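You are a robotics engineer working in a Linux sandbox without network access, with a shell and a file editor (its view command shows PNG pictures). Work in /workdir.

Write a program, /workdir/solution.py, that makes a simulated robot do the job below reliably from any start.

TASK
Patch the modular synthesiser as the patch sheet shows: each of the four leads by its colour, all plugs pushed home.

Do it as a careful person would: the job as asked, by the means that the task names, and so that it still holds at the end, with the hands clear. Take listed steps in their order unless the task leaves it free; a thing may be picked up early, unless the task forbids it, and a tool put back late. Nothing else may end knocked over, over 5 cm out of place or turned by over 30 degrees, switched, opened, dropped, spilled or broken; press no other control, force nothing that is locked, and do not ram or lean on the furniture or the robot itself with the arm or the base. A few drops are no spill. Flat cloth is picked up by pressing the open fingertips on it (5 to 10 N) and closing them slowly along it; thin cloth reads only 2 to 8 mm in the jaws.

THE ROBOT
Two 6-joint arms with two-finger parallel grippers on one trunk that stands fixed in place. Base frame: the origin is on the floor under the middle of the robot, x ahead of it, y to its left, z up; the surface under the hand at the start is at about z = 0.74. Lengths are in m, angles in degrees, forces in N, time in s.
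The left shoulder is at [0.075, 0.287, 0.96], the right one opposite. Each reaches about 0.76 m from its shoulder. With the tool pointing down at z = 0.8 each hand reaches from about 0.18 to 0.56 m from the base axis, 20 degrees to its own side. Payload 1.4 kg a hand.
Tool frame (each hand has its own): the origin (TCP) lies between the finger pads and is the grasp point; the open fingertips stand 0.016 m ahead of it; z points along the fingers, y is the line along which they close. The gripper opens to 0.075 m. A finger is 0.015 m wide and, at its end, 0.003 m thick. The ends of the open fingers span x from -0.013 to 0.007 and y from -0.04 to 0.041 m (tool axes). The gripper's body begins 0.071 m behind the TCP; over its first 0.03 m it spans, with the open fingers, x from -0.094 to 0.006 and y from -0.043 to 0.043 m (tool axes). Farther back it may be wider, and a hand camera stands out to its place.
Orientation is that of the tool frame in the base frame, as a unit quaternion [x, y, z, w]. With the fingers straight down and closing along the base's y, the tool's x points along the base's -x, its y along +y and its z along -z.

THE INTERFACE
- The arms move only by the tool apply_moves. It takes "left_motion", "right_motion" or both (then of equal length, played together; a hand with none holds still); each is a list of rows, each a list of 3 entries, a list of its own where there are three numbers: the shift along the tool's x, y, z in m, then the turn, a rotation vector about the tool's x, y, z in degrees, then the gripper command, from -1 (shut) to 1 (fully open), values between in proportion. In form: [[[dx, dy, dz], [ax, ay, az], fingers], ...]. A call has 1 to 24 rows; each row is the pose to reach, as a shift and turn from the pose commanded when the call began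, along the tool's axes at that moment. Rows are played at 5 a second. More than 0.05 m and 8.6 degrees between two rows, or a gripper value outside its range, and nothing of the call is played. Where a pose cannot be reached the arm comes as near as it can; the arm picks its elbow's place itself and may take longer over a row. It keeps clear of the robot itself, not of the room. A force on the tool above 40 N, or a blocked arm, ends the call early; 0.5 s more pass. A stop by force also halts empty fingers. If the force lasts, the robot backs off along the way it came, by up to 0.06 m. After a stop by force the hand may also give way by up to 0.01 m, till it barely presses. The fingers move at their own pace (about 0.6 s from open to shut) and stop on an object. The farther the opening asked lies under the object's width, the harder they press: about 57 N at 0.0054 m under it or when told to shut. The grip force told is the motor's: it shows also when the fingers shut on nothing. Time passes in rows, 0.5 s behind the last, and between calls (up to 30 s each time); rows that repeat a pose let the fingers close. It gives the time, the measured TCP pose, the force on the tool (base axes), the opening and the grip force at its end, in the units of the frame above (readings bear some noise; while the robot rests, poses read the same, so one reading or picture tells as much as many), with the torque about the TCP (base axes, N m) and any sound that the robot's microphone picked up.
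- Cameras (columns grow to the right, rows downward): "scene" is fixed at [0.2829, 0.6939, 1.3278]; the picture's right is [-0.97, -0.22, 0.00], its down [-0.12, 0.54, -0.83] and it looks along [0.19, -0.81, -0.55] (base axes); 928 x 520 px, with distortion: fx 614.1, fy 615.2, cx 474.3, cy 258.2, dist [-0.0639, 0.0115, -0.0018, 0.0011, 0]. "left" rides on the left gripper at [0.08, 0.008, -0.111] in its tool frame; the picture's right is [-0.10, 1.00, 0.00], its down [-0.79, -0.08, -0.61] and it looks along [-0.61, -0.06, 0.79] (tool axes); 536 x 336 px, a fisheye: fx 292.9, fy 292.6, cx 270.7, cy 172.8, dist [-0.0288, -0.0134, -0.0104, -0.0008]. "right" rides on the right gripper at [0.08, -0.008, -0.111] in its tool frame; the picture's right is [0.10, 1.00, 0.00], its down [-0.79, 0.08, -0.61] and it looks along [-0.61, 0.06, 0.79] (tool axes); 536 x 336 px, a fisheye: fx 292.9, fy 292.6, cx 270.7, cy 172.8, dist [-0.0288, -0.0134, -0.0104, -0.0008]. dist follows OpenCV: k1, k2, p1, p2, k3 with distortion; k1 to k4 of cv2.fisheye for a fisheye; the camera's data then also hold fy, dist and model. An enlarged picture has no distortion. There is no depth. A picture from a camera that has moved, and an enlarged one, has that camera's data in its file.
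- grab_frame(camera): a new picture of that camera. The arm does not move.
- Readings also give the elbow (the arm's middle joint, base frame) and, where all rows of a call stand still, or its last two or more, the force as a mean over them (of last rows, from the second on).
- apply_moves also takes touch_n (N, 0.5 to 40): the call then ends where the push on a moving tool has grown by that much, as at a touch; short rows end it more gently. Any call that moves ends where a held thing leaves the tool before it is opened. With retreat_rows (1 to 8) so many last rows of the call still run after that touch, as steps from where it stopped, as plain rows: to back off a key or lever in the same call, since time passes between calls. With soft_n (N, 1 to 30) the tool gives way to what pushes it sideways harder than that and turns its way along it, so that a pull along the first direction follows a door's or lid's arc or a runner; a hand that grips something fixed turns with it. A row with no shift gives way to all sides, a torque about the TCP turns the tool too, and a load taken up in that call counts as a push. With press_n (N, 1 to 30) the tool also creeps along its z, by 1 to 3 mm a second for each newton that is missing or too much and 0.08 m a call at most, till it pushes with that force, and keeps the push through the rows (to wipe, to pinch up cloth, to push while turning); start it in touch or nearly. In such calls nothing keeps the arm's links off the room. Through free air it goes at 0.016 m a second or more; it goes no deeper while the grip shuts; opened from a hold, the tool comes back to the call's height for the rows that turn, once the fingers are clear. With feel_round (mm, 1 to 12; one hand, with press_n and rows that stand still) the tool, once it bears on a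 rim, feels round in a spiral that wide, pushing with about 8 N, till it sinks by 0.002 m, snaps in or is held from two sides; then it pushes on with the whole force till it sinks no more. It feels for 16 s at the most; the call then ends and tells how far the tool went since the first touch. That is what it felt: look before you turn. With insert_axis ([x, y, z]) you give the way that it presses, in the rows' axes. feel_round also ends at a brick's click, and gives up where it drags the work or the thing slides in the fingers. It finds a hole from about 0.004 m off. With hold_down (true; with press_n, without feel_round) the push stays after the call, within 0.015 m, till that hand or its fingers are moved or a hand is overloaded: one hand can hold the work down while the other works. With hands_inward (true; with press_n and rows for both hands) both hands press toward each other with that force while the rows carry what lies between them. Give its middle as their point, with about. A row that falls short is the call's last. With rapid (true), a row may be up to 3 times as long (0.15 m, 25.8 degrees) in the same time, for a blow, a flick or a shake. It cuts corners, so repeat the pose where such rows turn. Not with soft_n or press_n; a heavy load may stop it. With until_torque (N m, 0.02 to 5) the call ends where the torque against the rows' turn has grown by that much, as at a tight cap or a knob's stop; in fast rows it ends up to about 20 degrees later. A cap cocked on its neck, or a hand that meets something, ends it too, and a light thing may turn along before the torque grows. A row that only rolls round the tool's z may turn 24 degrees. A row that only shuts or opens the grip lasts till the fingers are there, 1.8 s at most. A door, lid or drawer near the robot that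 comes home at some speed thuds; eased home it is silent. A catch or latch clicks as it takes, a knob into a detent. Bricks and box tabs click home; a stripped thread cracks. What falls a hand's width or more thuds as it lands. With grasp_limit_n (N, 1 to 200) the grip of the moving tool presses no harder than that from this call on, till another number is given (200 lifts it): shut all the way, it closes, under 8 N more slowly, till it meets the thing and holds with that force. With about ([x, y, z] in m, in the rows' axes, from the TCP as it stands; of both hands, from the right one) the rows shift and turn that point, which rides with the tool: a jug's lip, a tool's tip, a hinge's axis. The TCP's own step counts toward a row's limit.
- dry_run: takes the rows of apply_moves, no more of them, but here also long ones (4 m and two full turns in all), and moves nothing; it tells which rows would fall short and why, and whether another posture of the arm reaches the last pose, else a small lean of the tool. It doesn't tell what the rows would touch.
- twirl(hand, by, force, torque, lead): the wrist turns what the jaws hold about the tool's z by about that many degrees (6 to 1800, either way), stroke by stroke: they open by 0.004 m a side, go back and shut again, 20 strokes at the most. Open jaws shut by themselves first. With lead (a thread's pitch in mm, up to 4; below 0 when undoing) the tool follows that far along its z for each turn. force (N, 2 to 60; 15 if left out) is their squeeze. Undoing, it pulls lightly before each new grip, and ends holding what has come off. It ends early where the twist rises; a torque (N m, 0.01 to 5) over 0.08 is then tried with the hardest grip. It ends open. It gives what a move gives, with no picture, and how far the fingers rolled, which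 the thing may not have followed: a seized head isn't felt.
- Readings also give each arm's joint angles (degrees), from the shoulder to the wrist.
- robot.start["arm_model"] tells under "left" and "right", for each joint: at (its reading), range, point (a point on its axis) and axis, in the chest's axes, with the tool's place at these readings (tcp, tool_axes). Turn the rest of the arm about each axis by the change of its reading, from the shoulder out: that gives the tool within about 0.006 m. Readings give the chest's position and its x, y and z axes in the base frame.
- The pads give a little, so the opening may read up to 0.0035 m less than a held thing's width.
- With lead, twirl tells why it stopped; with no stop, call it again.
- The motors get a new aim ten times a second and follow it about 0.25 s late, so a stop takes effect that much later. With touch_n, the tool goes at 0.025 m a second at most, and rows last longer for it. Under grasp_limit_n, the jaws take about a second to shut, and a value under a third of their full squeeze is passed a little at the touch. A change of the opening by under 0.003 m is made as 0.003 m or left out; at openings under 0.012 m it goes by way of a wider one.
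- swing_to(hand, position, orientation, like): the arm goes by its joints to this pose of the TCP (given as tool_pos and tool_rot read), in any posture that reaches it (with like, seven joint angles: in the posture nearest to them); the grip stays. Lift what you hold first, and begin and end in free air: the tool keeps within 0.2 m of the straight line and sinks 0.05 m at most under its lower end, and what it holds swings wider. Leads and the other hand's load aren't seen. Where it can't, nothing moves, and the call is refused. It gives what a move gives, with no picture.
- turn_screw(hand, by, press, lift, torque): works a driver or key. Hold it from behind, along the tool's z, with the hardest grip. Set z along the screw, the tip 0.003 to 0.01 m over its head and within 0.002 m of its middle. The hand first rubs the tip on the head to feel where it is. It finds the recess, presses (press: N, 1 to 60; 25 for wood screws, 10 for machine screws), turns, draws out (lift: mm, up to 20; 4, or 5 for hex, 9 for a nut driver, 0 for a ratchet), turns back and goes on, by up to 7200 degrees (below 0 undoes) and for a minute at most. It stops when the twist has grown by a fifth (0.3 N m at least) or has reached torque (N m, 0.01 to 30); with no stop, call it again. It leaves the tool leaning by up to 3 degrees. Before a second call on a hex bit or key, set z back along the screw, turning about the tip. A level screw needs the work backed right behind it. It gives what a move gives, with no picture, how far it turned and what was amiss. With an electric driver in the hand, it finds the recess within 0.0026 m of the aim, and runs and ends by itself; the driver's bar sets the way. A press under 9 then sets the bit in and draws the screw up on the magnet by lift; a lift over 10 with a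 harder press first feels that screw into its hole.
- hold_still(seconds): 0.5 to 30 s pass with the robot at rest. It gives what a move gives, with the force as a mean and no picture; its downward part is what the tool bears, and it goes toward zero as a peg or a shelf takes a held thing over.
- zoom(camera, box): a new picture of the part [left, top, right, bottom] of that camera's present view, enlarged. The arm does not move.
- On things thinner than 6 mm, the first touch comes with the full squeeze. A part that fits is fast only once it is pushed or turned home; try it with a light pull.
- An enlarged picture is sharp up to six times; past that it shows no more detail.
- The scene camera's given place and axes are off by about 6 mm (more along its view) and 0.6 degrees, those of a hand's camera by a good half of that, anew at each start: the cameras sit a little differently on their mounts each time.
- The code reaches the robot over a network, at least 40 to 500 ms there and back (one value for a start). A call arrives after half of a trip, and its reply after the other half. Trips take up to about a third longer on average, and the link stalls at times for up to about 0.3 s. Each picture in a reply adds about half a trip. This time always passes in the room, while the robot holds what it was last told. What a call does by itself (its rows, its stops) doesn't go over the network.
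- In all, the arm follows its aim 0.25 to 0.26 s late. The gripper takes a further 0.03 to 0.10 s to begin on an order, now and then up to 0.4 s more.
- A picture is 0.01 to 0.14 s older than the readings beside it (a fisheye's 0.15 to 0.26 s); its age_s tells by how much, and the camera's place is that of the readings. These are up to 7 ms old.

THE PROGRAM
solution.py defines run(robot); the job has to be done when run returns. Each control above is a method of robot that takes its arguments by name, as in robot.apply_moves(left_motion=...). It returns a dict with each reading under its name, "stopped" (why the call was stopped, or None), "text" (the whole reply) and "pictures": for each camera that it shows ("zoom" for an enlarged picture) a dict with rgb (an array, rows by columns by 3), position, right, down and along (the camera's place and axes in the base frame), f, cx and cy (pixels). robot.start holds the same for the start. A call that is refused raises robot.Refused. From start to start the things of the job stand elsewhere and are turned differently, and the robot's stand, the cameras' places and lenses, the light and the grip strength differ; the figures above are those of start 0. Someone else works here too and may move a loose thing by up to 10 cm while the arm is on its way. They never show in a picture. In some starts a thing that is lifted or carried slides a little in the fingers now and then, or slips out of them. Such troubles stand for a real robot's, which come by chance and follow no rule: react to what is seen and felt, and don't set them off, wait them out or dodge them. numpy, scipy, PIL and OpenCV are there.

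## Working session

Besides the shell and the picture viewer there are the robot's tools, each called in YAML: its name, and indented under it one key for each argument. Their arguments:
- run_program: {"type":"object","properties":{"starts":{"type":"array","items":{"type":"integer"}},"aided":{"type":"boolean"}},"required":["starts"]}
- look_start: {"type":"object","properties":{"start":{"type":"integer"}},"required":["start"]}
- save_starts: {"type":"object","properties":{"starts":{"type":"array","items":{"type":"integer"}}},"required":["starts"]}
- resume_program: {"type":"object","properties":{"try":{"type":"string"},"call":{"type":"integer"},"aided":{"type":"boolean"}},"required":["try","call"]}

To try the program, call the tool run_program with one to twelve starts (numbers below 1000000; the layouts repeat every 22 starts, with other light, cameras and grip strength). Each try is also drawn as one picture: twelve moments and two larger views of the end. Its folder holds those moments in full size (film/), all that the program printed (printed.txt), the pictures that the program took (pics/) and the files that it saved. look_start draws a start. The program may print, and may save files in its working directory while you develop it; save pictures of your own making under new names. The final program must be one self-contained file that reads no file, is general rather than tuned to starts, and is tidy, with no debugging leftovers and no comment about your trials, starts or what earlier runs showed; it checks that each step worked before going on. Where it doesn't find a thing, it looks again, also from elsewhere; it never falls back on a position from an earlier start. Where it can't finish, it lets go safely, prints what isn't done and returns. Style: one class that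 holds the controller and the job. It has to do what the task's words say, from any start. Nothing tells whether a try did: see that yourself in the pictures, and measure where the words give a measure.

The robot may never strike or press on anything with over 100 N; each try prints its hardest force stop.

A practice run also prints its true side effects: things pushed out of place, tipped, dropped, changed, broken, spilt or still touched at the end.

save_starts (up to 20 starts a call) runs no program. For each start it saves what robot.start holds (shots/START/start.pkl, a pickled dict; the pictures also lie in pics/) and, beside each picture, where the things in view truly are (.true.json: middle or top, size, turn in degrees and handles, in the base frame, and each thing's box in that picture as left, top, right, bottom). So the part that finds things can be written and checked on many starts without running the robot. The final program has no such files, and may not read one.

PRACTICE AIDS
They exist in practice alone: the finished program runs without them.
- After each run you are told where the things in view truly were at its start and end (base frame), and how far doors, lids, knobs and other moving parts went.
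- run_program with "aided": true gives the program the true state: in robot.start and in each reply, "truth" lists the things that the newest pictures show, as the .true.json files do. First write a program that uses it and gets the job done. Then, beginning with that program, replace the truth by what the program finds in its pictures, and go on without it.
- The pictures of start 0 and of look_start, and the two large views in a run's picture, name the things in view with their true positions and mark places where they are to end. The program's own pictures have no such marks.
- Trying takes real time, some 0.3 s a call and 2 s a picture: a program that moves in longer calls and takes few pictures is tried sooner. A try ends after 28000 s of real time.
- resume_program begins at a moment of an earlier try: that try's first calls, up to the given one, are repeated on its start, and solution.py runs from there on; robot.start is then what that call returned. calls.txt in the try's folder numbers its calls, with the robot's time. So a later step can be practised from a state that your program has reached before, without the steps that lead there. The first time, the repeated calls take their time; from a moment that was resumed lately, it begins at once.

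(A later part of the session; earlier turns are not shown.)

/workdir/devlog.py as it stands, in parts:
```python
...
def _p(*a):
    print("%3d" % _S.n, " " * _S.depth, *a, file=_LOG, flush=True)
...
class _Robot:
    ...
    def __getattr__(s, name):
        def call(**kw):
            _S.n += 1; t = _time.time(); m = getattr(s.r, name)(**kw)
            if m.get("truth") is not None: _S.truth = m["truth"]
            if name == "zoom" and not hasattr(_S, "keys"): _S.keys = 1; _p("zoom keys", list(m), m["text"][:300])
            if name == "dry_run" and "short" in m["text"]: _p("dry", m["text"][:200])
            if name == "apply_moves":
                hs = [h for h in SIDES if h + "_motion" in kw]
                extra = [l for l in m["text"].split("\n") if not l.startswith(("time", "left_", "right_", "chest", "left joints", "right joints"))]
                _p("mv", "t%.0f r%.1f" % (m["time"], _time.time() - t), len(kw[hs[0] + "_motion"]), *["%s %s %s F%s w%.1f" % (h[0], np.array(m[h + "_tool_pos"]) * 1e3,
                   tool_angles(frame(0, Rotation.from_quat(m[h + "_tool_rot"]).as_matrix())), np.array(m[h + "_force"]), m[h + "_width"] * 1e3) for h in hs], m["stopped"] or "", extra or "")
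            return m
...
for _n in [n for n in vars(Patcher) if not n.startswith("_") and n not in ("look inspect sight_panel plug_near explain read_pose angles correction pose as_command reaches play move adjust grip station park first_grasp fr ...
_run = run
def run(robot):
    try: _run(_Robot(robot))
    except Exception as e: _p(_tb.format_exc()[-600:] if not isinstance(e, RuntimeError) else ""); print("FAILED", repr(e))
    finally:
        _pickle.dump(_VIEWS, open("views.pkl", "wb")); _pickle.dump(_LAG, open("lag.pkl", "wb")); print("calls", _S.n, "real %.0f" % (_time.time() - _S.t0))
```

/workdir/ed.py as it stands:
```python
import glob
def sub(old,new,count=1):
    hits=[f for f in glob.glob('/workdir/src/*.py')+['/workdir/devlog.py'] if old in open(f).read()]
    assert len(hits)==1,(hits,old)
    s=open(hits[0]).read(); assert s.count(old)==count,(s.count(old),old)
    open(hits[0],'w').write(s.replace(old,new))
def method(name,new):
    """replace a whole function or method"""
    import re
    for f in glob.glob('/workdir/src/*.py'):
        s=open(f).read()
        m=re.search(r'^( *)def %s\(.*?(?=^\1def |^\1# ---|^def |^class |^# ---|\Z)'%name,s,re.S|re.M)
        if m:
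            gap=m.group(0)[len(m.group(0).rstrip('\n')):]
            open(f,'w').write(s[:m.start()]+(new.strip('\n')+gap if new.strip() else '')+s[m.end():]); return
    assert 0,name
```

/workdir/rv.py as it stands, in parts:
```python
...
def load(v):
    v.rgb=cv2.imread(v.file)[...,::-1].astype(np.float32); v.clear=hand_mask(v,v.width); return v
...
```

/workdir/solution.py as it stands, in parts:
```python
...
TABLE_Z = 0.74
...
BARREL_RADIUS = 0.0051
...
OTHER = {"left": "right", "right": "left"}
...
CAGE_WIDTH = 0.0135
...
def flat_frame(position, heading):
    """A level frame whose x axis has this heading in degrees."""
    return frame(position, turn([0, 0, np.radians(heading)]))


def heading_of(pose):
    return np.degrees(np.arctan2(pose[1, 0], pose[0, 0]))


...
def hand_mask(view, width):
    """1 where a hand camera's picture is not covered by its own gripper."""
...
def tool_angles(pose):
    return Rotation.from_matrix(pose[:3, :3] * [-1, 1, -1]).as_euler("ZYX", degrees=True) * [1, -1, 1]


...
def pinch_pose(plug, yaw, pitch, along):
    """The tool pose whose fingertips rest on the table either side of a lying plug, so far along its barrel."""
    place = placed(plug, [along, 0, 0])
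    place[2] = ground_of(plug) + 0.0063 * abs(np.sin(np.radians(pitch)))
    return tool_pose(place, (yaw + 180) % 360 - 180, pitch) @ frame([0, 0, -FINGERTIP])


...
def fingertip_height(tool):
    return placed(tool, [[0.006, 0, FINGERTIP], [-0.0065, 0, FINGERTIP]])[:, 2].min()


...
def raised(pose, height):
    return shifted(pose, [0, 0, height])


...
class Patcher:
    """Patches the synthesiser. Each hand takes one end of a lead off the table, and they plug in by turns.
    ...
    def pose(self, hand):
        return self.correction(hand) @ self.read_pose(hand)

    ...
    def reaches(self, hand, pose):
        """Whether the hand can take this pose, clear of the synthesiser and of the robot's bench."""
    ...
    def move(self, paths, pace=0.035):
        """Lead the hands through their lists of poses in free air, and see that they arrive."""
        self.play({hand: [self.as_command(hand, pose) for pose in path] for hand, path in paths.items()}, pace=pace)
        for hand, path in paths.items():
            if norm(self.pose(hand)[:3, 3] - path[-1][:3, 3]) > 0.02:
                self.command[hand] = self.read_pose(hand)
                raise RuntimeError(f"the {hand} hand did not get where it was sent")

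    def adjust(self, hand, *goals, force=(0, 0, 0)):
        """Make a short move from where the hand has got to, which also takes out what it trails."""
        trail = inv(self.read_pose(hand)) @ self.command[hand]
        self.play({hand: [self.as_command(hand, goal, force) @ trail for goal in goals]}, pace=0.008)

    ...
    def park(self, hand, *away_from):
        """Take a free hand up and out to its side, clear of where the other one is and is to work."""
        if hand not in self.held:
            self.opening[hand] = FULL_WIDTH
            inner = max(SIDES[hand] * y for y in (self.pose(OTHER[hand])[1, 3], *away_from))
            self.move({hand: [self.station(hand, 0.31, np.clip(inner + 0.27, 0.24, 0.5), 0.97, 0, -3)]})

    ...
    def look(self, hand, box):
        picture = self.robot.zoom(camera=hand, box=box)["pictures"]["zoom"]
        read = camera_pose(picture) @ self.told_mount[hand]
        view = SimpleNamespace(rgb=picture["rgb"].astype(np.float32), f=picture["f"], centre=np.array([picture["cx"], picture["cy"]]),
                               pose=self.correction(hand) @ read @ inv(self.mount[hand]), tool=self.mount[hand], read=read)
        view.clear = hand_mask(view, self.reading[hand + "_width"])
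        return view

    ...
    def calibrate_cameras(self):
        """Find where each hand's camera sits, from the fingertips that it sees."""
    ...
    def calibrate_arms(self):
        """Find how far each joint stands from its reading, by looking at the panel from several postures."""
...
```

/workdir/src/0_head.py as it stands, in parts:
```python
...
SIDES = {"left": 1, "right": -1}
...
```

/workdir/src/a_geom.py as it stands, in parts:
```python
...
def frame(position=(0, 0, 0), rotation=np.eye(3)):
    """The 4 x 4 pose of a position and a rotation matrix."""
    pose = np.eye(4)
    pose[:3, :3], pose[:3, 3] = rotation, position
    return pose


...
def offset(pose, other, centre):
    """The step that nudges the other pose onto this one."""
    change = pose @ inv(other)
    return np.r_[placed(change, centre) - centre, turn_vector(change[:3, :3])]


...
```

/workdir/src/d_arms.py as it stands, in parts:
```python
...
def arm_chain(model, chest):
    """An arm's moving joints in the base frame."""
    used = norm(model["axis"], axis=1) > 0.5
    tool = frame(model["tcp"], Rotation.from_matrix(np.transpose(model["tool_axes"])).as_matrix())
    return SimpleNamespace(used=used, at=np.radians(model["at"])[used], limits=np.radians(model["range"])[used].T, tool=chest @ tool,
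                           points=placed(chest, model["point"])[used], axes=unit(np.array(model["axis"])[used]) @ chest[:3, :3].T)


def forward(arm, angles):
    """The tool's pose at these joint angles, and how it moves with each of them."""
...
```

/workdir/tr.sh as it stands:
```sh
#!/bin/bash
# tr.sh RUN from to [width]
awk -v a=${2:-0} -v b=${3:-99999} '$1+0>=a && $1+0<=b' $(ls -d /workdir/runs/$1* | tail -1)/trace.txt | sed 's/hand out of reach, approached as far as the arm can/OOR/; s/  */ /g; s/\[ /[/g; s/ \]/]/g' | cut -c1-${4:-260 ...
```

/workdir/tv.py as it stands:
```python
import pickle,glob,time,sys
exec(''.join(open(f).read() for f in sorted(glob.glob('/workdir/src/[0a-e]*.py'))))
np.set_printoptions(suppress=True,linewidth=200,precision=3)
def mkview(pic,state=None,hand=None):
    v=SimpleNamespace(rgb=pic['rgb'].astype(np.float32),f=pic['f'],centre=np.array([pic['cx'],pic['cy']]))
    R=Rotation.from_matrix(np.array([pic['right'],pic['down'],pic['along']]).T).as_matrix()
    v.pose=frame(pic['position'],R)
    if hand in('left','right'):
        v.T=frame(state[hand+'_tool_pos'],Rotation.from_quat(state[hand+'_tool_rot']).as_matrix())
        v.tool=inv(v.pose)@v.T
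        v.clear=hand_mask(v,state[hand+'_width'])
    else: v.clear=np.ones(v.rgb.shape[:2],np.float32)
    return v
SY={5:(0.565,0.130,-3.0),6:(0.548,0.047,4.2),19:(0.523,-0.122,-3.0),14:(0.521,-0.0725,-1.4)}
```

```bash
cd /workdir; cat > tt.sh <<'E'
#!/bin/bash
# tt.sh RUN pattern [n lines] [width]
awk -v pat="$2" '$0 ~ pat {p=1} p' $(ls -d /workdir/runs/$1* | tail -1)/trace.txt | sed "s/hand out of reach, approached as far as the arm can/OOR/; s/  */ /g; s/\[ /[/g; s/ \]/]/g; s/\['stops so far: [0-9]*'\]//" | head -${3:-9999} | cut -c1-${4:-200}
E
chmod +x tt.sh; ./tt.sh 014_start15 bring_lead 200 | grep -v "^[0-9 ]* tip"; ./tr.sh 014_start3 40 81 170
```

```text
107 > bring_lead left [-12. 135. 0.]
108 mv t131 r12.5 20 l [491.2 99.9 855.] [-26.1 54.3 2.5] F[-0.4 0.3 1.3] w8.8 r [455.8 -57. 865.6] [31.2 54.1 -2.1] F[-0.9 -0.9 0.9] w8.8 
108 > enter left red [-12. 135. 0.]
109 sight True <[561.4 -44.4 797.5] h2> pitch -0.4 tip [-52.4 134.9 32.1] true plug [497. 91. 855.] tilt 0
110 mv t133 r3.6 4 l [531.2 103. 837.4] [-25.4 54.3 1.8] F[-0.6 -0.7 0.5] w8.8 
111 inspect True tip in tool [21.3 0.1 28.1] axis 33.5 0.2
112 sight True <[561.5 -45. 798.1] h2> pitch -0.2 tip [-12.3 136.4 14.4] true plug [537. 95. 837.] tilt 0
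113 mv t136 r4.0 3 l [528.6 102.7 827.5] [-25.5 54.3 1.8] F[0.8 0.4 -0.1] w8.8 
114 sight True <[560.8 -46.3 797.9] h2> pitch -0.2 tip [-14.2 137.4 4.7] true plug [535. 96. 827.] tilt 0
115 mv t137 r3.9 2 l [527.5 102.2 825.3] [-25.1 53.9 1.4] F[-0.1 -0.6 -0.1] w8.8 
116 sight True <[561.1 -46.7 797.9] h2> pitch 0.2 tip [-15.8 137.3 2.5] true plug [534. 96. 825.] tilt 1
117 mv t142 r10.1 15 l [529.9 100.6 817.3] [-25.5 52.6 1.5] F[-2.2 0.8 2.5] w8.8 
118 sight True <[561. -46. 797.1] h2> pitch 1.3 tip [-13.8 135.3 -5.5] true plug [537. 94. 817.] tilt 2
118 > push_home left
119 mv t144 r7.5 7 l [528.4 102. 808.7] [-25.3 52. 1.3] F[-2.6 2. 12.5] w8.8 
120 mv t146 r4.4 3 l [526.9 102.8 804.8] [-25.5 51.4 1.5] F[-4.3 1.7 17.4] w8.8 ['heard: snap']
121 mv t148 r6.9 8 l [530. 100.5 809.3] [-25.4 52.9 1.6] F[-1.5 0.2 0.] w8.8 
122 mv t150 r3.1 2 l [530.2 100.9 809.3] [-25.3 52.9 1.4] F[-0.3 -0.2 -0.4] w8.8 
122 > let_go left
123 mv t151 r3.2 2 l [530.1 100.8 809.4] [-25.3 52.9 1.4] F[0. -1.2 0.6] w17.8 
124 mv t153 r2.5 5 l [493.4 116.4 836.9] [-25.4 53. 1.5] F[1.3 -0.4 0.1] w17.8 
124 > gap_under left red [-12. 135. 0.]
125 mv t154 r1.1 2 l [493.4 116.4 836.8] [-25.4 53. 1.5] F[0.6 -0.3 0.5] w49.9 
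126 sight True <[560.8 -45.7 797.1] h2> 
127 < gap_under 0.0001
128 mv t157 r1.5 4 l [445. 154. 877.5] [-25.2 53.2 1.4] F[2.6 -1. -0.6] w49.9 
129 mv t160 r2.5 11 l [302.5 298. 971.6] [-1.3 -5.1 -1.4] F[-1.6 -0.5 -0.6] w74.8 
130 mv t162 r3.5 5 r [491.7 20.9 859.8] [31.3 53.8 -2.3] F[-0.6 -0.8 0.2] w8.8 
130 > enter right red [-12. 75. 0.]
131 sight True <[560.4 -41.3 799.7] h3> pitch 0.1 tip [-51.9 71.2 28.8] true plug [499. 28. 851.] tilt 5
132 mv t164 r3.3 4 r [531.3 27.3 846.3] [31.4 53.6 -2.3] F[-0.6 -0.4 0.4] w8.8 
133 inspect True tip in tool [24.2 0. 31.1] axis 34.7 -0.1
134 sight True <[562. -43.5 800.1] h2> pitch 0.2 tip [-13.6 77.8 15.] true plug [537. 37. 837.] tilt 5
135 mv t167 r2.5 3 r [529.3 22.7 836.7] [31.8 54.4 -2.4] F[0. -0.4 0.1] w8.8 
136 sight True <[561.9 -43.4 800.3] h2> pitch -0.5 tip [-15.2 73.3 5.5] true plug [535. 32. 827.] tilt 5
137 mv t171 r6.3 15 r [535. 25.3 827.4] [31.3 53.3 -1.9] F[-1.8 -0.4 2.5] w8.8 
138 sight True <[561.9 -43.8 799.3] h2> pitch 0.4 tip [-10. 76. -3.] true plug [541. 35. 819.] tilt 6
138 > push_home right
139 mv t174 r4.1 7 r [533.9 24. 821.1] [31.4 53.1 -2.1] F[-7.3 -3.7 14.7] w8.8 
140 mv t175 r2.1 3 r [532.9 23.1 819.3] [31.7 52.7 -2.3] F[-6. -3.5 19.9] w8.8 
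141 mv t177 r1.7 3 r [531.9 22. 816.2] [31.9 52.1 -2.6] F[-6.7 -5. 23.7] w8.8 
142 mv t178 r2.3 3 r [529.3 19.8 809.6] [32. 51.1 -2.9] F[-5. -3.4 26.1] w8.8 
143 mv t180 r3.0 3 r [535.2 25.2 824.1] [31.5 54.7 -2.4] F[-4.9 -3.5 3.8] w8.8 stopped in row 3 (right hand): the arm was blocked; the commanded pose is now the measured one ['stops so far: 1', 'stopp
144 mv t181 r1.7 2 r [535.2 25.2 824.5] [31.4 54.5 -2.3] F[-1.5 -1.5 0.4] w8.8 
144 > let_go right
145 mv t183 r1.7 2 r [532.3 22.9 818.4] [31.6 52.5 -2.5] F[-1.1 -0.8 0.9] w17.6 
146 mv t185 r1.2 5 r [493.1 -1.5 832.2] [32.3 48.6 -3.1] F[0.8 0.6 -1.4] w17.6 
146 > gap_under right red [-12. 75. 0.]
147 mv t186 r0.7 2 r [493.2 -1.9 832.1] [32.3 48.6 -3.1] F[0.1 -0.1 0.2] w49.7 
148 sight True <[561. -41.8 799.8] h2> 
150 mv t189 r0.9 4 r [439.9 -47.8 862.1] [32.8 44.5 -3.4] F[0.3 0.2 -0.2] w49.7 
151 mv t192 r1.5 11 r [307.7 -240.7 976.6] [1.9 -7.7 -1.5] F[-1.5 -0.1 -1.] w74.8 
151 > take_lead blue
151 > survey blue 2
152 mv t193 r1.2 7 l [321.6 153.4 995.4] [-1.4 -4.8 -0.5] F[-2.8 1.5 -1.8] w74.8 r [321.5 -161.1 992.7] [2.2 -6.7 -1.5] F[-1.8 -0.9 -0.1] w74.8 ['right OOR: row 5 (row 5: joint 4 at its end (1 is at t
152 ! survey RuntimeError('the left hand did not get where it was sent')
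152 ! take_lead RuntimeError('the left hand did not get where it was sent')
152 
 41 mv t46 r3.1 13 l [325.6 54.2 799.] [-53.5 10.8 -2.5] F[-0.5 -2. 0.7] w60.0 
 42 plug_near <[319.4 48.6 746.8] h-55> err [0.1 -6.6 1.8] -2 tilt -0.2 true 0
 43 dry left hand would fall short: row 2, 3 (row 2: the arm would meet the other arm; short by 0.024 m and 0.0 degrees; no clear posture reaches the last pose from here;
 44 dry left hand would fall short: row 1, 2, 3 (row 1: the arm would meet the other arm; short by 0.018 m and 12.0 degrees; no clear posture reaches the last pose from h
 46 mv t49 r1.6 5 l [326.7 55.1 768.] [-53.8 10. -2.3] F[0.2 1.1 1.2] w30.0 
 47 plug_near <[319.2 49.4 747.6] h-55> err [-0. -5.8 2.4] -2 tilt -1.0 true 0
 48 dry left hand would fall short: row 2, 3 (row 2: the arm would meet the other arm; short by 0.02 m and 0.0 degrees; no clear posture reaches the last pose from here; 
 49 dry left hand would fall short: row 1, 2, 3 (row 1: the arm would meet the other arm; short by 0.035 m and 13.0 degrees; no clear posture reaches the last pose from h
 51 mv t51 r1.4 3 l [325.9 53. 756.5] [-53.9 10.2 -2.3] F[1.2 -1.1 3.1] w30.0 
 51 > shut_on left red <[319.2 49.4 747.6] h-55>
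 52 mv t53 r2.6 2 l [326.2 52.5 756.6] [-53.9 10.6 -2.3] F[0.2 -0.3 -0.2] w9.1 
 53 inspect False tip in tool [27.3 0. 5.4] axis -13.3 0.0
 53 > leave_plug left
 54 mv t54 r2.1 2 l [330.9 55.6 756.4] [-54. 10.4 -0.6] F[3.4 -0.4 2.2] w30.0 
 55 mv t56 r1.3 3 l [330. 53.6 805.5] [-54. 10.2 -0.8] F[0.2 -1. 0.1] w30.0 
 55 < shut_on False
 55 < pick False
 55 > survey red 1
 56 mv t58 r2.5 10 l [328.2 129.8 998.6] [1.2 -3.1 -0.7] F[1.7 -0.2 0.1] w30.0 
 57 < survey [[<[319.6 49.8 745.3] h-55>],arr]
 57 > pick left red <[319.6 49.8 745.3] h-55> carrying_grasp
 58 dry left hand would fall short: row 2, 3 (row 2: the arm would meet the other arm; short by 0.024 m and 0.0 degrees; no clear posture reaches the last pose from here;
 59 dry left hand would fall short: row 1, 2, 3 (row 1: the arm would meet the other arm; short by 0.031 m and 9.0 degrees; no clear posture reaches the last pose from he
 61 mv t63 r3.1 13 l [325.3 55.3 798.3] [-53.2 10.6 -2.4] F[-0.9 0.2 0.] w60.0 
 62 plug_near <[319.9 47.5 747.1] h-55> err [-0.4 -6.7 2.] -2 tilt -0.6 true 0
 63 dry left hand would fall short: row 2, 3 (row 2: the arm would meet the other arm; short by 0.024 m and 0.0 degrees; no clear posture reaches the last pose from here;
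 64 dry left hand would fall short: row 1, 2, 3 (row 1: the arm would meet the other arm; short by 0.018 m and 12.0 degrees; no clear posture reaches the last pose from h
 66 mv t66 r1.6 5 l [327.7 51.1 769.9] [-53.7 10.6 -2.4] F[-0.1 0.3 1.] w30.0 
 67 plug_near <[319.9 47.3 747.7] h-55> err [-0.4 -6.9 2.5] -2 tilt -0.8 true 0
 68 dry left hand would fall short: row 2, 3 (row 2: the arm would meet the other arm; short by 0.026 m and 0.0 degrees; no clear posture reaches the last pose from here;
 69 dry left hand would fall short: row 1, 2, 3 (row 1: the arm would meet the other arm; short by 0.035 m and 13.0 degrees; no clear posture reaches the last pose from h
 71 mv t68 r1.6 3 l [324.9 52.9 756.4] [-53.7 9.6 -2.5] F[-0.5 1.2 4.5] w30.0 
 71 > shut_on left red <[319.9 47.3 747.7] h-55>
 72 mv t70 r1.7 2 l [326.6 51.9 756.2] [-53.8 10.1 -2.4] F[-0.2 0.4 0.9] w9.1 
 73 inspect True tip in tool [25.5 0.1 6.1] axis -12.6 -0.0
 73 < shut_on True
 73 < pick True
 73 > free_spot left arr
 73 < free_spot <[270. 80. 745.1] h15>
 73 > set_down left <[270. 80. 745.1] h15>
 75 mv t75 r9.7 17 l [298.9 89.9 757.6] [16. 5.1 -0.2] F[-1.5 0. 3.5] w9.1 
 75 < set_down <[290.6 76. 745.5] h15>
 75 > regrip left red <[290.6 76. 745.5] h15>
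 77 mv t76 r3.2 2 l [298.6 90.6 756.6] [15.9 5.1 0.2] F[-0.5 0.1 2.8] w13.2 
 78 mv t78 r5.4 8 l [314.3 87. 769.9] [16.6 -40.6 -1.5] F[-0.6 -0.3 0.5] w13.2 
 79 mv t80 r3.2 3 l [315.3 87. 768.7] [16.4 -40.4 -1.7] F[-1.7 0.8 2.7] w13.2 ['the left forearm leant on something, up to 8 N']
 79 > shut_on left red <[290.6 76. 745.5] h15>
 80 mv t81 r3.5 2 l [315.5 87.3 770.8] [16.7 -41. -1.] F[-1.7 0.1 3.2] w8.9 ['the left forearm leant on something, up to 8 N']
 81 inspect True tip in tool [15.1 -0. 36.5] axis 38.1 0.1
 81 < shut_on True
 81 < regrip True
 81 > plug_in red
 81 > bring_lead left [-12. 135. 0.]
```

```bash
cd /workdir; grep -h "blocked" runs/014_start*/trace.txt | cut -c100-700 | head -3; cat > t21.py <<'E'
exec(open('tv.py').read())
import pickle
for s in (3,5,15):
    L=pickle.load(open(f'runs/014_start{s}/lag.pkl','rb'))
    st=pickle.load(open(f'shots/{s}/start.pkl','rb'))
    chest = frame(st["chest position"], Rotation.from_matrix(np.transpose(st["chest axes"])).as_matrix())
    arms={h:arm_chain(st['arm_model'][h],chest) for h in SIDES}
    for i,l in enumerate(L):
        if l['stopped']:
            for k in (i-3,i-2,i-1,i):
                m=L[k]; a=arms[m['hand']]; ref=m['read'] if k<i else L[i-1]['read']
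                P=forward(a,ref)[0]
                for q in m['path'][-1:] if k<i else m['path']:
                    o=offset(forward(a,q)[0],P,P[:3,3])
                    print(s,m['n'],m['hand'],'lag',np.degrees(q-ref).round(1),'d %.0f'%(norm(o[:3])*1e3),(o[:3]*1e3).round(),'rot %.1f'%np.degrees(norm(o[3:])),np.array(m['force']), 'q',np.degrees(q).round(),'BLOCK' if k==i else '')
print(np.degrees(a.limits))
E
python t21.py
```

```text
 3 (right hand): the arm was blocked; the commanded pose is now the measured one ['stops so far: 1', 'stopped in row 3 (right hand): the arm was blocked; the commanded pose is now the measured one']
row 3 (left hand): the arm was blocked; the commanded pose is now the measured one ['stops so far: 1', 'stopped in row 3 (left hand): the arm was blocked; the commanded pose is now the measured one']
 3 (left hand): the arm was blocked; the commanded pose is now the measured one ['stops so far: 1', 'stopped in row 3 (left hand): the arm was blocked; the commanded pose is now the measured one']
3 120 left lag [-0.   7.7  4.5 13.9  0.1 -0. ] d 152 [-106.   40. -101.] rot 26.1 [-7.1  2.9 25.6] q [ 20.  40. 120.  -2.  88.  -1.] 
3 121 left lag [ 0.   9.2  5.  17.3 -0.2 -0.1] d 179 [-130.   48. -113.] rot 31.5 [-8.6  3.8 30.9] q [ 20.  42. 121.   1.  88.  -1.] 
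3 122 left lag [-0.  10.6  5.9 20.6 -0.2 -0.3] d 207 [-156.   58. -123.] rot 37.1 [-6.3  2.6 31.4] q [ 20.  43. 122.   5.  88.  -1.] 
3 123 left lag [-0.  11.4  6.3 22.3 -0.2 -0.3] d 222 [-170.   63. -127.] rot 40.0 [-1.5  1.6  2.6] q [ 20.  44. 122.   6.  88.  -1.] BLOCK
3 123 left lag [-0.  12.1  6.8 24.  -0.2 -0.3] d 236 [-184.   68. -131.] rot 42.9 [-1.5  1.6  2.6] q [ 20.  45. 123.   8.  88.  -1.] BLOCK
5 78 left lag [-0.   7.3  4.2 13.8  0.  -0.1] d 145 [-105.    6. -100.] rot 25.2 [-5.4 -0.2 23.3] q [  3.  36. 125.  -7.  89.   2.] 
5 79 left lag [-0.   8.5  4.9 17.   0.  -0.1] d 171 [-130.    8. -111.] rot 30.3 [-3.9  0.8 26.2] q [  3.  38. 125.  -3.  89.   2.] 
5 80 left lag [-0.1  9.7  5.7 20.5 -0.1 -0.1] d 199 [-157.   10. -121.] rot 35.9 [-4.6  0.2 30.2] q [  3.  39. 126.   0.  89.   2.] 
5 81 left lag [-0.1 10.5  6.1 22.2 -0.1 -0.1] d 213 [-171.   11. -126.] rot 38.7 [-4.4  0.3  8.8] q [  3.  40. 127.   2.  89.   2.] BLOCK
5 81 left lag [-0.1 11.2  6.5 23.8 -0.1 -0.1] d 227 [-185.   11. -131.] rot 41.5 [-4.4  0.3  8.8] q [  3.  41. 127.   4.  89.   2.] BLOCK
5 101 right lag [-0.6  6.3  2.6  9.8 -2.1 -0.1] d 130 [ -40.  -50. -113.] rot 18.8 [-1.8 -0.6 11.5] q [ 50.  85.  32.  27. 111.  16.] 
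5 102 right lag [-0.8  7.8  4.8 12.6 -2.7 -0.1] d 173 [ -58.  -72. -146.] rot 25.4 [-3.  -0.5 17.1] q [ 50.  87.  33.  30. 110.  16.] 
5 103 right lag [-1.  10.5  4.1 17.3 -3.2 -0.2] d 213 [ -78.  -96. -174.] rot 32.1 [-3.3 -1.  20.5] q [ 49.  89.  34.  34. 110.  16.] 
5 104 right lag [-1.  11.6  4.7 19.1 -3.6 -0.2] d 235 [ -90. -109. -189.] rot 35.7 [-11.3 -11.2   6.9] q [ 49.  90.  35.  36. 109.  16.] BLOCK
5 104 right lag [-1.1 12.6  5.4 21.  -3.9 -0.2] d 257 [-101. -122. -202.] rot 39.3 [-11.3 -11.2   6.9] q [ 49.  92.  36.  38. 109.  16.] BLOCK
15 140 right lag [-0.1  7.2  3.6 12.6 -0.8  0.2] d 145 [ -77.  -54. -111.] rot 23.4 [-6.  -3.5 19.9] q [36. 52. 99.  0. 95.  3.] 
15 141 right lag [-0.2  8.7  4.7 16.  -1.1  0.3] d 179 [-102.  -71. -130.] rot 29.4 [-6.7 -5.  23.7] q [ 36.  53. 100.   4.  95.   3.] 
15 142 right lag [-0.3 10.   5.6 19.3 -1.5  0.2] d 209 [-126.  -87. -142.] rot 34.9 [-5.  -3.4 26.1] q [ 36.  55. 101.   8.  94.   3.] 
15 143 right lag [-0.3 10.8  6.1 21.2 -1.6  0.2] d 226 [-139.  -97. -150.] rot 38.2 [-4.9 -3.5  3.8] q [ 36.  56. 101.  10.  94.   3.] BLOCK
15 143 right lag [-0.3 11.7  6.7 23.1 -1.7  0.2] d 243 [-153. -107. -157.] rot 41.5 [-4.9 -3.5  3.8] q [ 36.  57. 102.  12.  94.   3.] BLOCK
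[[-148.  -88.    2.  -88.    2. -118.]
 [ 173.  118.  175.   88.  178.  118.]]
```

```bash
cd /workdir; ./tt.sh 014_start9 bring_lead 75 | grep -v "^[0-9 ]* tip" | cut -c1-150; grep -c "leant" runs/014_start*/trace.txt; grep -h "leant" runs/014_start{5,9,15}/trace.txt | cut -c1-200; ls runs/014_start3/film
```

```text
144 > bring_lead left [-12. 135. 0.]
145 mv t153 r13.6 22 l [481. 53.6 868.7] [-28.5 50.7 2.7] F[1. 0.3 -0.5] w8.6 r [443.8 -91.7 869.1] [16.6 54.9 6.1] F[-0.3 0.4 -0.5] w8.9 
145 > enter left red [-12. 135. 0.]
146 sight True <[543.9 -87.3 797.3] h-1> pitch -0.2 tip [-53.4 132.6 32.4] true plug [493. 48. 855.] tilt 2
147 mv t155 r3.6 4 l [519.7 56. 848.8] [-28.2 50.3 2.4] F[-1.9 0.8 0.2] w8.6 
148 inspect True tip in tool [16.5 -0. 38.2] axis 39.7 0.1
149 sight True <[544. -88. 798.2] h-1> pitch 0.2 tip [-14.9 136.6 12.] true plug [531. 50. 835.] tilt 2
150 mv t157 r3.3 3 l [520.7 54.9 843.] [-28. 51. 2.4] F[-0.4 0. 0.1] w8.6 
151 sight True <[543.8 -88.4 797.9] h-1> pitch -0.4 tip [-13.3 135.8 6.7] true plug [533. 50. 829.] tilt 1
152 mv t158 r3.2 2 l [519.5 55.4 839.8] [-28. 50.7 2.4] F[0.1 -0.5 0.] w8.6 
153 sight True <[543.8 -88.6 798.] h-1> pitch -0.1 tip [-14.7 136.5 3.4] true plug [531. 50. 826.] tilt 2
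154 mv t162 r9.4 15 l [524.2 53.3 834.5] [-28.2 49.8 2.2] F[-3.8 1.1 4.7] w8.5 
155 sight True <[543.2 -88.4 797.] h-1> pitch 0.6 tip [-10. 134.5 -1.3] true plug [535. 48. 822.] tilt 9
156 mv t164 r2.5 4 l [521.5 53.9 845.8] [-28.1 49.7 2.1] F[1. -0.8 -0.9] w8.5 
157 inspect True tip in tool [16.4 -0. 38.] axis 39.8 0.1
158 sight True <[543.5 -89.3 798.4] h-1> pitch 0.9 tip [-13.2 135.8 8.9] true plug [533. 50. 832.] tilt 9
159 mv t166 r2.1 2 l [518.7 55.2 840.6] [-28.3 50.7 3.] F[0.8 -0.2 0.2] w8.5 
160 sight True <[542.8 -89.9 798.4] h-1> pitch -0.2 tip [-14.8 137.9 3.9] true plug [531. 52. 827.] tilt 8
161 mv t167 r2.1 2 l [518.2 54.4 840.4] [-28.1 50.7 2.1] F[0.5 -0.7 0.2] w8.5 
162 sight True <[543.1 -89.8 798.5] h-1> pitch 0.0 tip [-15.7 136.5 3.8] true plug [530. 51. 827.] tilt 8
163 mv t171 r8.4 15 l [521.1 53.2 834.9] [-28. 49.6 2.2] F[-1.2 0.5 2.] w8.5 
164 sight True <[542.9 -89.1 797.6] h-1> pitch 0.8 tip [-13.1 135.1 -1.3] true plug [533. 49. 822.] tilt 10
165 mv t173 r2.8 4 l [520.4 54.1 844.2] [-28.1 49.9 2.3] F[0.5 -1.3 -1.2] w8.5 
166 inspect True tip in tool [16.4 -0. 38.] axis 39.8 0.1
167 sight True <[543.4 -89.1 798.6] h-1> pitch 0.7 tip [-14.1 135.9 7.2] true plug [531. 50. 830.] tilt 10
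168 mv t175 r1.8 2 l [519.2 54.9 841.8] [-28.2 50.6 2.6] F[0.7 -0.3 0.1] w8.5 
169 sight True <[543. -89.5 798.6] h-1> pitch -0.0 tip [-14.6 137.1 5.] true plug [531. 51. 828.] tilt 9
170 mv t176 r1.6 2 l [517.8 54.9 840.6] [-28.4 50.6 2.5] F[1.4 -0.3 -0.4] w8.5 
171 sight True <[543.2 -89.6 798.5] h-1> pitch 0.0 tip [-16.2 137. 3.9] true plug [529. 51. 827.] tilt 9
172 mv t180 r7.0 15 l [521.1 52.2 834.9] [-28.3 49.7 2.2] F[-1.2 0.8 2.3] w8.5 
173 sight True <[543.3 -89.3 797.5] h-1> pitch 0.7 tip [-13.4 134.2 -1.1] true plug [533. 48. 822.] tilt 11
174 mv t182 r2.2 3 l [520.1 53.2 843.8] [-28.1 49.7 2.1] F[0.2 0. -1.5] w8.5 
175 inspect True tip in tool [16.3 0. 37.9] axis 39.8 0.1
176 sight True <[543.5 -89.1 798.4] h-1> pitch 0.8 tip [-14.6 135. 7.] true plug [531. 49. 830.] tilt 11
177 mv t183 r1.9 2 l [519.4 54.7 841.1] [-28. 50.6 2.4] F[-0.5 -0.9 -0.8] w8.5 
178 sight True <[543.3 -89.5 798.4] h-1> pitch -0.0 tip [-14.6 136.9 4.5] true plug [531. 51. 827.] tilt 10
179 mv t187 r7.4 15 l [523.2 53.5 834.7] [-28.5 49.5 2.6] F[-1.9 1.5 2.2] w8.5 
180 sight True <[543.4 -88.6 797.7] h-1> pitch 0.7 tip [-11.2 135.2 -1.4] true plug [534. 49. 822.] tilt 12
180 ! enter RuntimeError('a red plug does not find its jack')
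180 ! plug_in RuntimeError('a red plug does not find its jack')
180 
runs/014_start15/trace.txt:8
runs/014_start3/trace.txt:3
runs/014_start5/trace.txt:0
runs/014_start9/trace.txt:0
 67      mv t79 r4.1 3 l [311.1  84.4 769.6] [ 13.6 -40.2  -1.6] F[-1.1  0.6  1.9] w13.2  ['the left forearm leant on something, up to 8 N']
 68       mv t81 r4.7 2 l [311.4  84.4 769.7] [ 13.6 -40.2  -1.5] F[-0.4 -0.6  2.9] w8.8  ['the left forearm leant on something, up to 8 N']
 70        mv t83 r4.8 2 l [311.3  84.4 770.9] [ 13.9 -40.5  -1.3] F[-1.8  1.2  2.4] w29.9  ['the left forearm leant on something, up to 8 N']
 71        mv t84 r3.7 3 l [311.4  84.9 820.2] [ 13.8 -40.7  -1.1] F[ 0.4 -0.2 -0.5] w29.9  ['the left forearm leant on something, up to 7 N']
 90      mv t108 r3.3 3 l [310.1  85.7 768.9] [ 13.4 -40.   -1.9] F[-1.6  0.2  2.7] w13.2  ['the left forearm leant on something, up to 7 N']
 91       mv t109 r4.0 2 l [310.1  85.8 768.9] [ 13.2 -40.   -2.1] F[ 0.4 -1.   1.7] w8.8  ['the left forearm leant on something, up to 7 N']
 93        mv t111 r4.5 2 l [310.   86.1 769.3] [ 13.3 -40.1  -1.8] F[-2.4  0.8  1.7] w29.7  ['the left forearm leant on something, up to 7 N']
 94        mv t113 r2.3 3 l [309.5  86.5 816.7] [ 13.4 -40.4  -1.6] F[ 1.  -0.9  0.1] w29.7  ['the left forearm leant on something, up to 7 N']
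00_0s.png
01_11s.png
02_23s.png
03_36s.png
04_47s.png
05_59s.png
06_75s.png
07_87s.png
08_98s.png
09_112s.png
10_125s.png
11_138s.png
```

```bash
cd /workdir; for s in 5 9 15; do echo == $s; grep -A9 "> regrip" runs/014_start$s/trace.txt | grep -v "shut_on\|dry" | sed 's/  */ /g; s/\[ /[/g' | cut -c1-150; done
```

```text
== 5
 35 > regrip right red <[281. -38.4 745.3] h-15>
 37 mv t50 r2.1 2 r [297.8 -37.8 759.2] [-15.6 4. 1.4] F[-0.2 -0.1 1.1] w12.9 
 38 mv t52 r4.3 6 r [306.1 -40.4 760.6] [-15.3 -29.7 1.1] F[-1.7 -1. 0.2] w12.9 
 39 mv t53 r1.8 2 r [305.9 -40.4 759.6] [-15.3 -29.7 1.1] F[-0.9 0.7 2.8] w12.9 
 40 mv t55 r2.6 2 r [305.7 -40.1 759.7] [-15.2 -30.5 1. ] F[0.2 -0.7 1.9] w9.1 
 41 inspect True tip in tool [25.1 0. 28.8] axis 30.6 -0.1
 41 < regrip True
 41 > carry_low right <[280. -110. 770.] h170>
--
 58 > regrip left red <[261.7 88.2 746.6] h15>
 60 mv t82 r2.6 2 l [283.1 82.9 757.9] [17.2 -4.2 -2.5] F[0.3 0.4 2.3] w13.3 
 61 mv t84 r5.9 6 l [290. 86.7 760.6] [16.8 -37.2 -1. ] F[-0.1 0. 1.7] w13.3 
 62 mv t86 r4.1 3 l [289.6 86.1 759.8] [16.9 -37.8 -1. ] F[1.6 -0.3 4.6] w13.3 
 63 mv t87 r4.7 2 l [289.8 85.7 759.7] [16.7 -38. -1.2] F[-0.7 0.4 5. ] w9.1 
 64 inspect True tip in tool [18.5 0. 35. ] axis 38.6 -0.1
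 64 < regrip True
 64 > plug_in red
== 9
 35 > regrip left red <[270.2 138.6 744.8] h15>
 37 mv t37 r1.7 2 l [287.6 141.4 755.5] [13.7 3.2 0.4] F[-1.2 0.4 2.9] w13.4 
 38 mv t39 r4.3 7 l [293.8 143.8 759.4] [13.2 -36.8 -0.5] F[-0.3 0.2 2.5] w13.4 
 39 mv t41 r2.5 3 l [294. 144.1 759.3] [13.1 -37.5 -0.3] F[-0.5 0.2 6. ] w13.4 
 40 mv t42 r2.2 2 l [293.7 143. 760. ] [13.3 -37.9 -0.3] F[0. 0.4 4.5] w9.2 
 41 inspect False tip in tool [16.1 0. 36.1] axis 38.8 -0.0
 41 > leave_plug left
 42 mv t44 r2.3 2 l [291.7 146.4 760. ] [13.8 -38.1 0.9] F[-1.7 1. 4.1] w30.1 
 43 mv t45 r1.8 3 l [291.3 146.3 810. ] [13.9 -38.3 1.1] F[0.1 0.1 0.1] w30.2 
--
 59 > regrip left red <[270. 138.3 744.9] h15>
 61 mv t63 r2.2 2 l [285.9 140.3 755.8] [13.3 3.3 0.4] F[-0.1 -0.1 -0.7] w13.2 
 62 mv t65 r4.4 7 l [293.3 143.7 759.5] [13.4 -36.9 0.4] F[-0.6 0.6 2.6] w13.2 
 63 mv t66 r2.4 3 l [293.5 144.3 759.3] [12.4 -37.6 -0.1] F[-0.5 1. 6.6] w13.2 
 64 mv t68 r2.6 2 l [293.3 143.3 759.8] [12.6 -37.7 -0.4] F[-0.5 -0.3 5.9] w9.2 
 65 inspect False tip in tool [16.4 0. 35.8] axis 38.7 0.0
 65 > leave_plug left
 66 mv t69 r2.6 2 l [290.9 145.6 760.6] [12.8 -38.6 0.1] F[-1.3 0.8 3.8] w30.2 
 67 mv t70 r3.3 3 l [289.8 145.8 809.1] [12.7 -38.6 -0.3] F[1.2 0.1 -0.1] w30.2 
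--
 83 > regrip left red <[270.2 139. 744.8] h15>
 85 mv t88 r1.6 2 l [287.3 141.9 755.8] [13.3 3.2 0.3] F[-0.3 0.7 1.2] w13.2 
 86 mv t90 r3.8 7 l [293.6 144.4 759.7] [13. -36.9 -0.1] F[-0.8 -0.1 0.9] w13.2 
 87 mv t92 r2.6 3 l [293.6 144.4 759.8] [13. -37.6 0.1] F[3.1 0.3 3.3] w13.2 
 88 mv t93 r2.9 2 l [293.4 143.9 760. ] [13.1 -37.8 -0.1] F[0.7 0.3 5.3] w9.2 
 89 inspect False tip in tool [16.1 0. 36. ] axis 38.8 -0.0
 89 > leave_plug left
 90 mv t95 r2.8 2 l [290.9 146.1 761. ] [13.4 -38.8 0.5] F[-0.8 0.4 4.7] w30.1 
 91 mv t96 r1.8 3 l [290.3 146.3 810.3] [13.6 -39.1 0.4] F[0.5 0. 0. ] w30.2 
--
107 > regrip left red <[269.6 139.4 745. ] h15>
109 mv t114 r1.8 2 l [286.7 141.7 755.6] [13.5 3.6 0.4] F[-0.9 0. 2.1] w13.4 
110 mv t116 r3.7 7 l [292.3 144.8 759.6] [12.9 -36.5 -0.3] F[-0.9 -1.2 0.9] w13.4 
111 mv t118 r2.4 3 l [292.8 144.9 760. ] [13.1 -38.2 0.1] F[-0.7 0.6 6.4] w13.4 
112 mv t119 r2.6 2 l [292.8 144.1 760.9] [13.1 -38.8 -0.1] F[0.7 0.1 5.6] w8.6 
113 inspect True tip in tool [16.5 -0. 38.2] axis 39.7 0.1
113 < regrip True
113 > carry_low left <[280. 110. 770.] h-170>
--
138 > regrip right red <[290.8 -55.7 746.2] h-30>
140 mv t143 r2.9 2 r [301.7 -60. 757.5] [-34.5 14. 1.4] F[0.1 0.5 3.2] w13.3 
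141 mv t145 r5.8 9 r [312.7 -61.4 762.1] [-34.9 -34.5 -1.7] F[-0.1 -1.1 1.4] w13.2 
142 mv t146 r2.4 2 r [313.1 -61.7 760.8] [-34.9 -34.6 -1.7] F[-0.7 -1. 3.6] w13.2 
143 mv t148 r3.5 2 r [312.9 -61. 761.9] [-34.7 -35.4 -1.3] F[-1. 1.2 3.6] w9.0 
144 inspect True tip in tool [23.3 0. 30.3] axis 34.5 -0.1
144 < regrip True
144 > plug_in red
== 15
 35 > regrip right red <[280.2 -99.1 745.7] h-30>
 37 mv t44 r1.7 2 r [287.1 -105.2 755.8] [-27.4 0.2 0.2] F[0.3 0. 2.8] w13.2 
 38 mv t46 r4.5 7 r [292.9 -108.8 762.5] [-27.3 -35.5 1.2] F[-1. -0.6 0.4] w13.2 
 39 mv t47 r2.9 2 r [292.5 -107.8 762.4] [-27.7 -35.9 1.3] F[-0.8 -0.1 3.6] w13.2 
 40 mv t49 r4.3 2 r [293. -106.9 762.7] [-28.1 -36.3 1.3] F[0.2 -0.3 3.3] w8.8 
 41 inspect True tip in tool [24.3 0.1 31.1] axis 34.7 -0.0
 41 < regrip True
 41 > carry_low right <[280. -110. 770.] h170>
--
 63 > regrip left red <[291. 76.4 745.8] h15>
 65 mv t75 r3.1 2 l [296.4 83.9 757.2] [13.4 7.4 -0.2] F[-0.8 -0.3 1.7] w13.2 
 66 mv t78 r6.5 9 l [310.6 84.2 769.4] [13.5 -40.2 -1.9] F[-1.8 0.3 0.8] w13.2 
 67 mv t79 r4.1 3 l [311.1 84.4 769.6] [13.6 -40.2 -1.6] F[-1.1 0.6 1.9] w13.2 ['the left forearm leant on something, up to 8 N']
 68 mv t81 r4.7 2 l [311.4 84.4 769.7] [13.6 -40.2 -1.5] F[-0.4 -0.6 2.9] w8.8 ['the left forearm leant on something, up to 8 N']
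 69 inspect False tip in tool [17.6 0. 36.8] axis 37.8 -0.0
 69 > leave_plug left
 70 mv t83 r4.8 2 l [311.3 84.4 770.9] [13.9 -40.5 -1.3] F[-1.8 1.2 2.4] w29.9 ['the left forearm leant on something, up to 8 N']
 71 mv t84 r3.7 3 l [311.4 84.9 820.2] [13.8 -40.7 -1.1] F[0.4 -0.2 -0.5] w29.9 ['the left forearm leant on something, up to 7 N']
--
 86 > regrip left red <[290.2 77.8 745.8] h15>
 88 mv t104 r2.8 2 l [297.8 86.3 757.5] [13.4 -0.3 0. ] F[0.3 -0.2 2.5] w13.2 
 89 mv t106 r7.2 8 l [309.8 84.8 769.2] [14. -40. -1.3] F[-1.4 0.9 0.5] w13.2 
 90 mv t108 r3.3 3 l [310.1 85.7 768.9] [13.4 -40. -1.9] F[-1.6 0.2 2.7] w13.2 ['the left forearm leant on something, up to 7 N']
 91 mv t109 r4.0 2 l [310.1 85.8 768.9] [13.2 -40. -2.1] F[0.4 -1. 1.7] w8.8 ['the left forearm leant on something, up to 7 N']
 92 inspect False tip in tool [17.9 0. 35.8] axis 37.6 0.0
 92 > leave_plug left
 93 mv t111 r4.5 2 l [310. 86.1 769.3] [13.3 -40.1 -1.8] F[-2.4 0.8 1.7] w29.7 ['the left forearm leant on something, up to 7 N']
 94 mv t113 r2.3 3 l [309.5 86.5 816.7] [13.4 -40.4 -1.6] F[1. -0.9 0.1] w29.7 ['the left forearm leant on something, up to 7 N']
```

View /workdir/runs/014_start15/film.png

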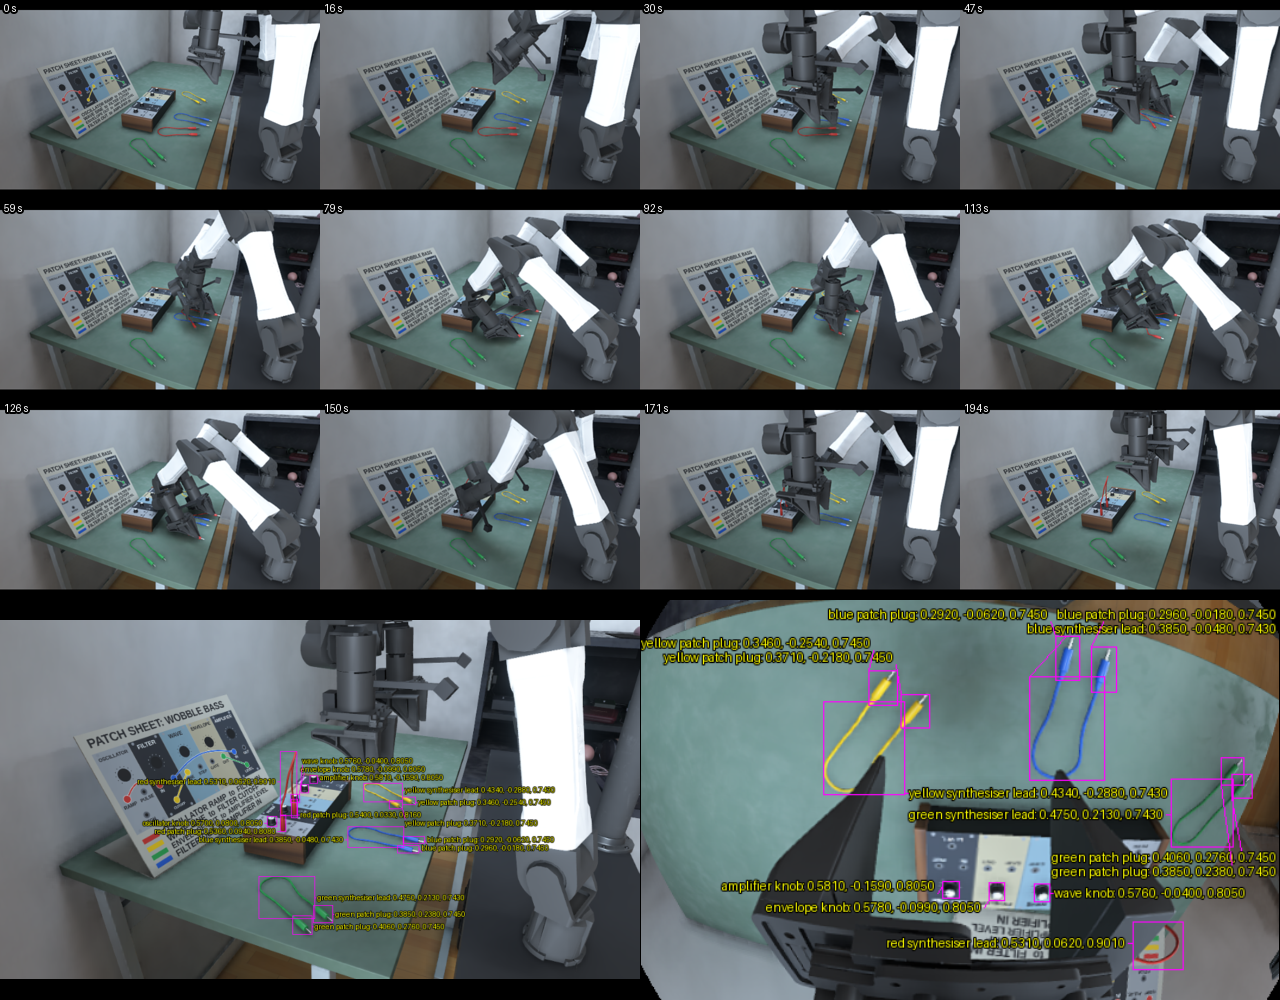

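```bash
cd /workdir; cat > e2.py <<'E'
from ed import *
sub('''            _S.n += 1; t = _time.time();''','''            if hasattr(_S, "job"): _STATES[_S.n] = _pickle.dumps({k: v for k, v in vars(_S.job).items() if k not in ("robot", "reading")})
            _S.n += 1; t = _time.time();''')
sub('''_run = run
def run(robot):
    try: _run(_Robot(robot))
''','''_STATES = {}
_init = Patcher.__init__
def _init2(self, robot):
    _S.job = self; _init(self, robot)
Patcher.__init__ = _init2
def restore(robot, name, n):
    """the job as it stood after call n of a run"""
    job = Patcher.__new__(Patcher); vars(job).update(_pickle.loads(_pickle.load(open("/workdir/runs/%s/states.pkl" % name, "rb"))[n]))
    job.robot = robot; _S.n = n; _S.job = job; job.reading = robot.hold_still(seconds=0.5); return job
_run = run
def run(robot):
    try: globals().get("experiment", _run)(_Robot(robot))
''')
sub('''_pickle.dump(_LAG, open("lag.pkl", "wb"));''','''_pickle.dump(_LAG, open("lag.pkl", "wb")); _pickle.dump(_STATES, open("states.pkl", "wb"));''')
sub('''            if name == "zoom" and not hasattr(_S, "keys"): _S.keys = 1; _p("zoom keys", list(m), m["text"][:300])
''','')
sub('''        view.clear = hand_mask(view, self.reading[hand + "_width"])
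''','''        view.clear = hand_mask(view, self.reading[hand + "_width"])
''')
E
python e2.py; cat > build.sh <<'E'
#!/bin/bash
# ./build.sh [final | experiment.py]
cd /workdir; cat src/[0a-z]_*.py > solution.py
[ "$1" = final ] || cat devlog.py $1 >> solution.py
python -m py_compile solution.py && wc -l solution.py
E
cat > x1.py <<'E'
def experiment(robot):
    j = Patcher(robot); j.calibrate_cameras(); j.calibrate_arms()
    for hand in SIDES:
        j.park(OTHER[hand]); j.opening[hand] = CAGE_WIDTH
        spot = flat_frame([0.25, SIDES[hand] * 0.08, TABLE_Z + BARREL_RADIUS], SIDES[hand] * 10)
        j.move({hand: [raised(pinch_pose(spot, heading_of(spot), 0, 0.011), 0.03)]})
        for pitch in (0, -15, -25, -30, -34, -38, -41):
            g = pinch_pose(spot, heading_of(spot), pitch, 0.011)
            if not j.reaches(hand, g): print("no", pitch); continue
            j.move({hand: [raised(g, 0.012)]}); j.adjust(hand, raised(g, -0.003)); a = fingertip_height(j.pose(hand))
            j.adjust(hand, g, force=(0, 0, -3))
            print(hand, pitch, "%.1f %.1f" % (a * 1e3, fingertip_height(j.pose(hand)) * 1e3), tool_angles(j.pose(hand)), np.array(j.reading[hand + "_force"]))
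            if hand == "left" and pitch < -33: robot.zoom(camera="scene", box=[440, 290, 660, 440])
            j.move({hand: [raised(g, 0.02)]})
        j.move({hand: [raised(g, 0.1)]})
E
./build.sh x1.py
```

```text
1227 solution.py
```

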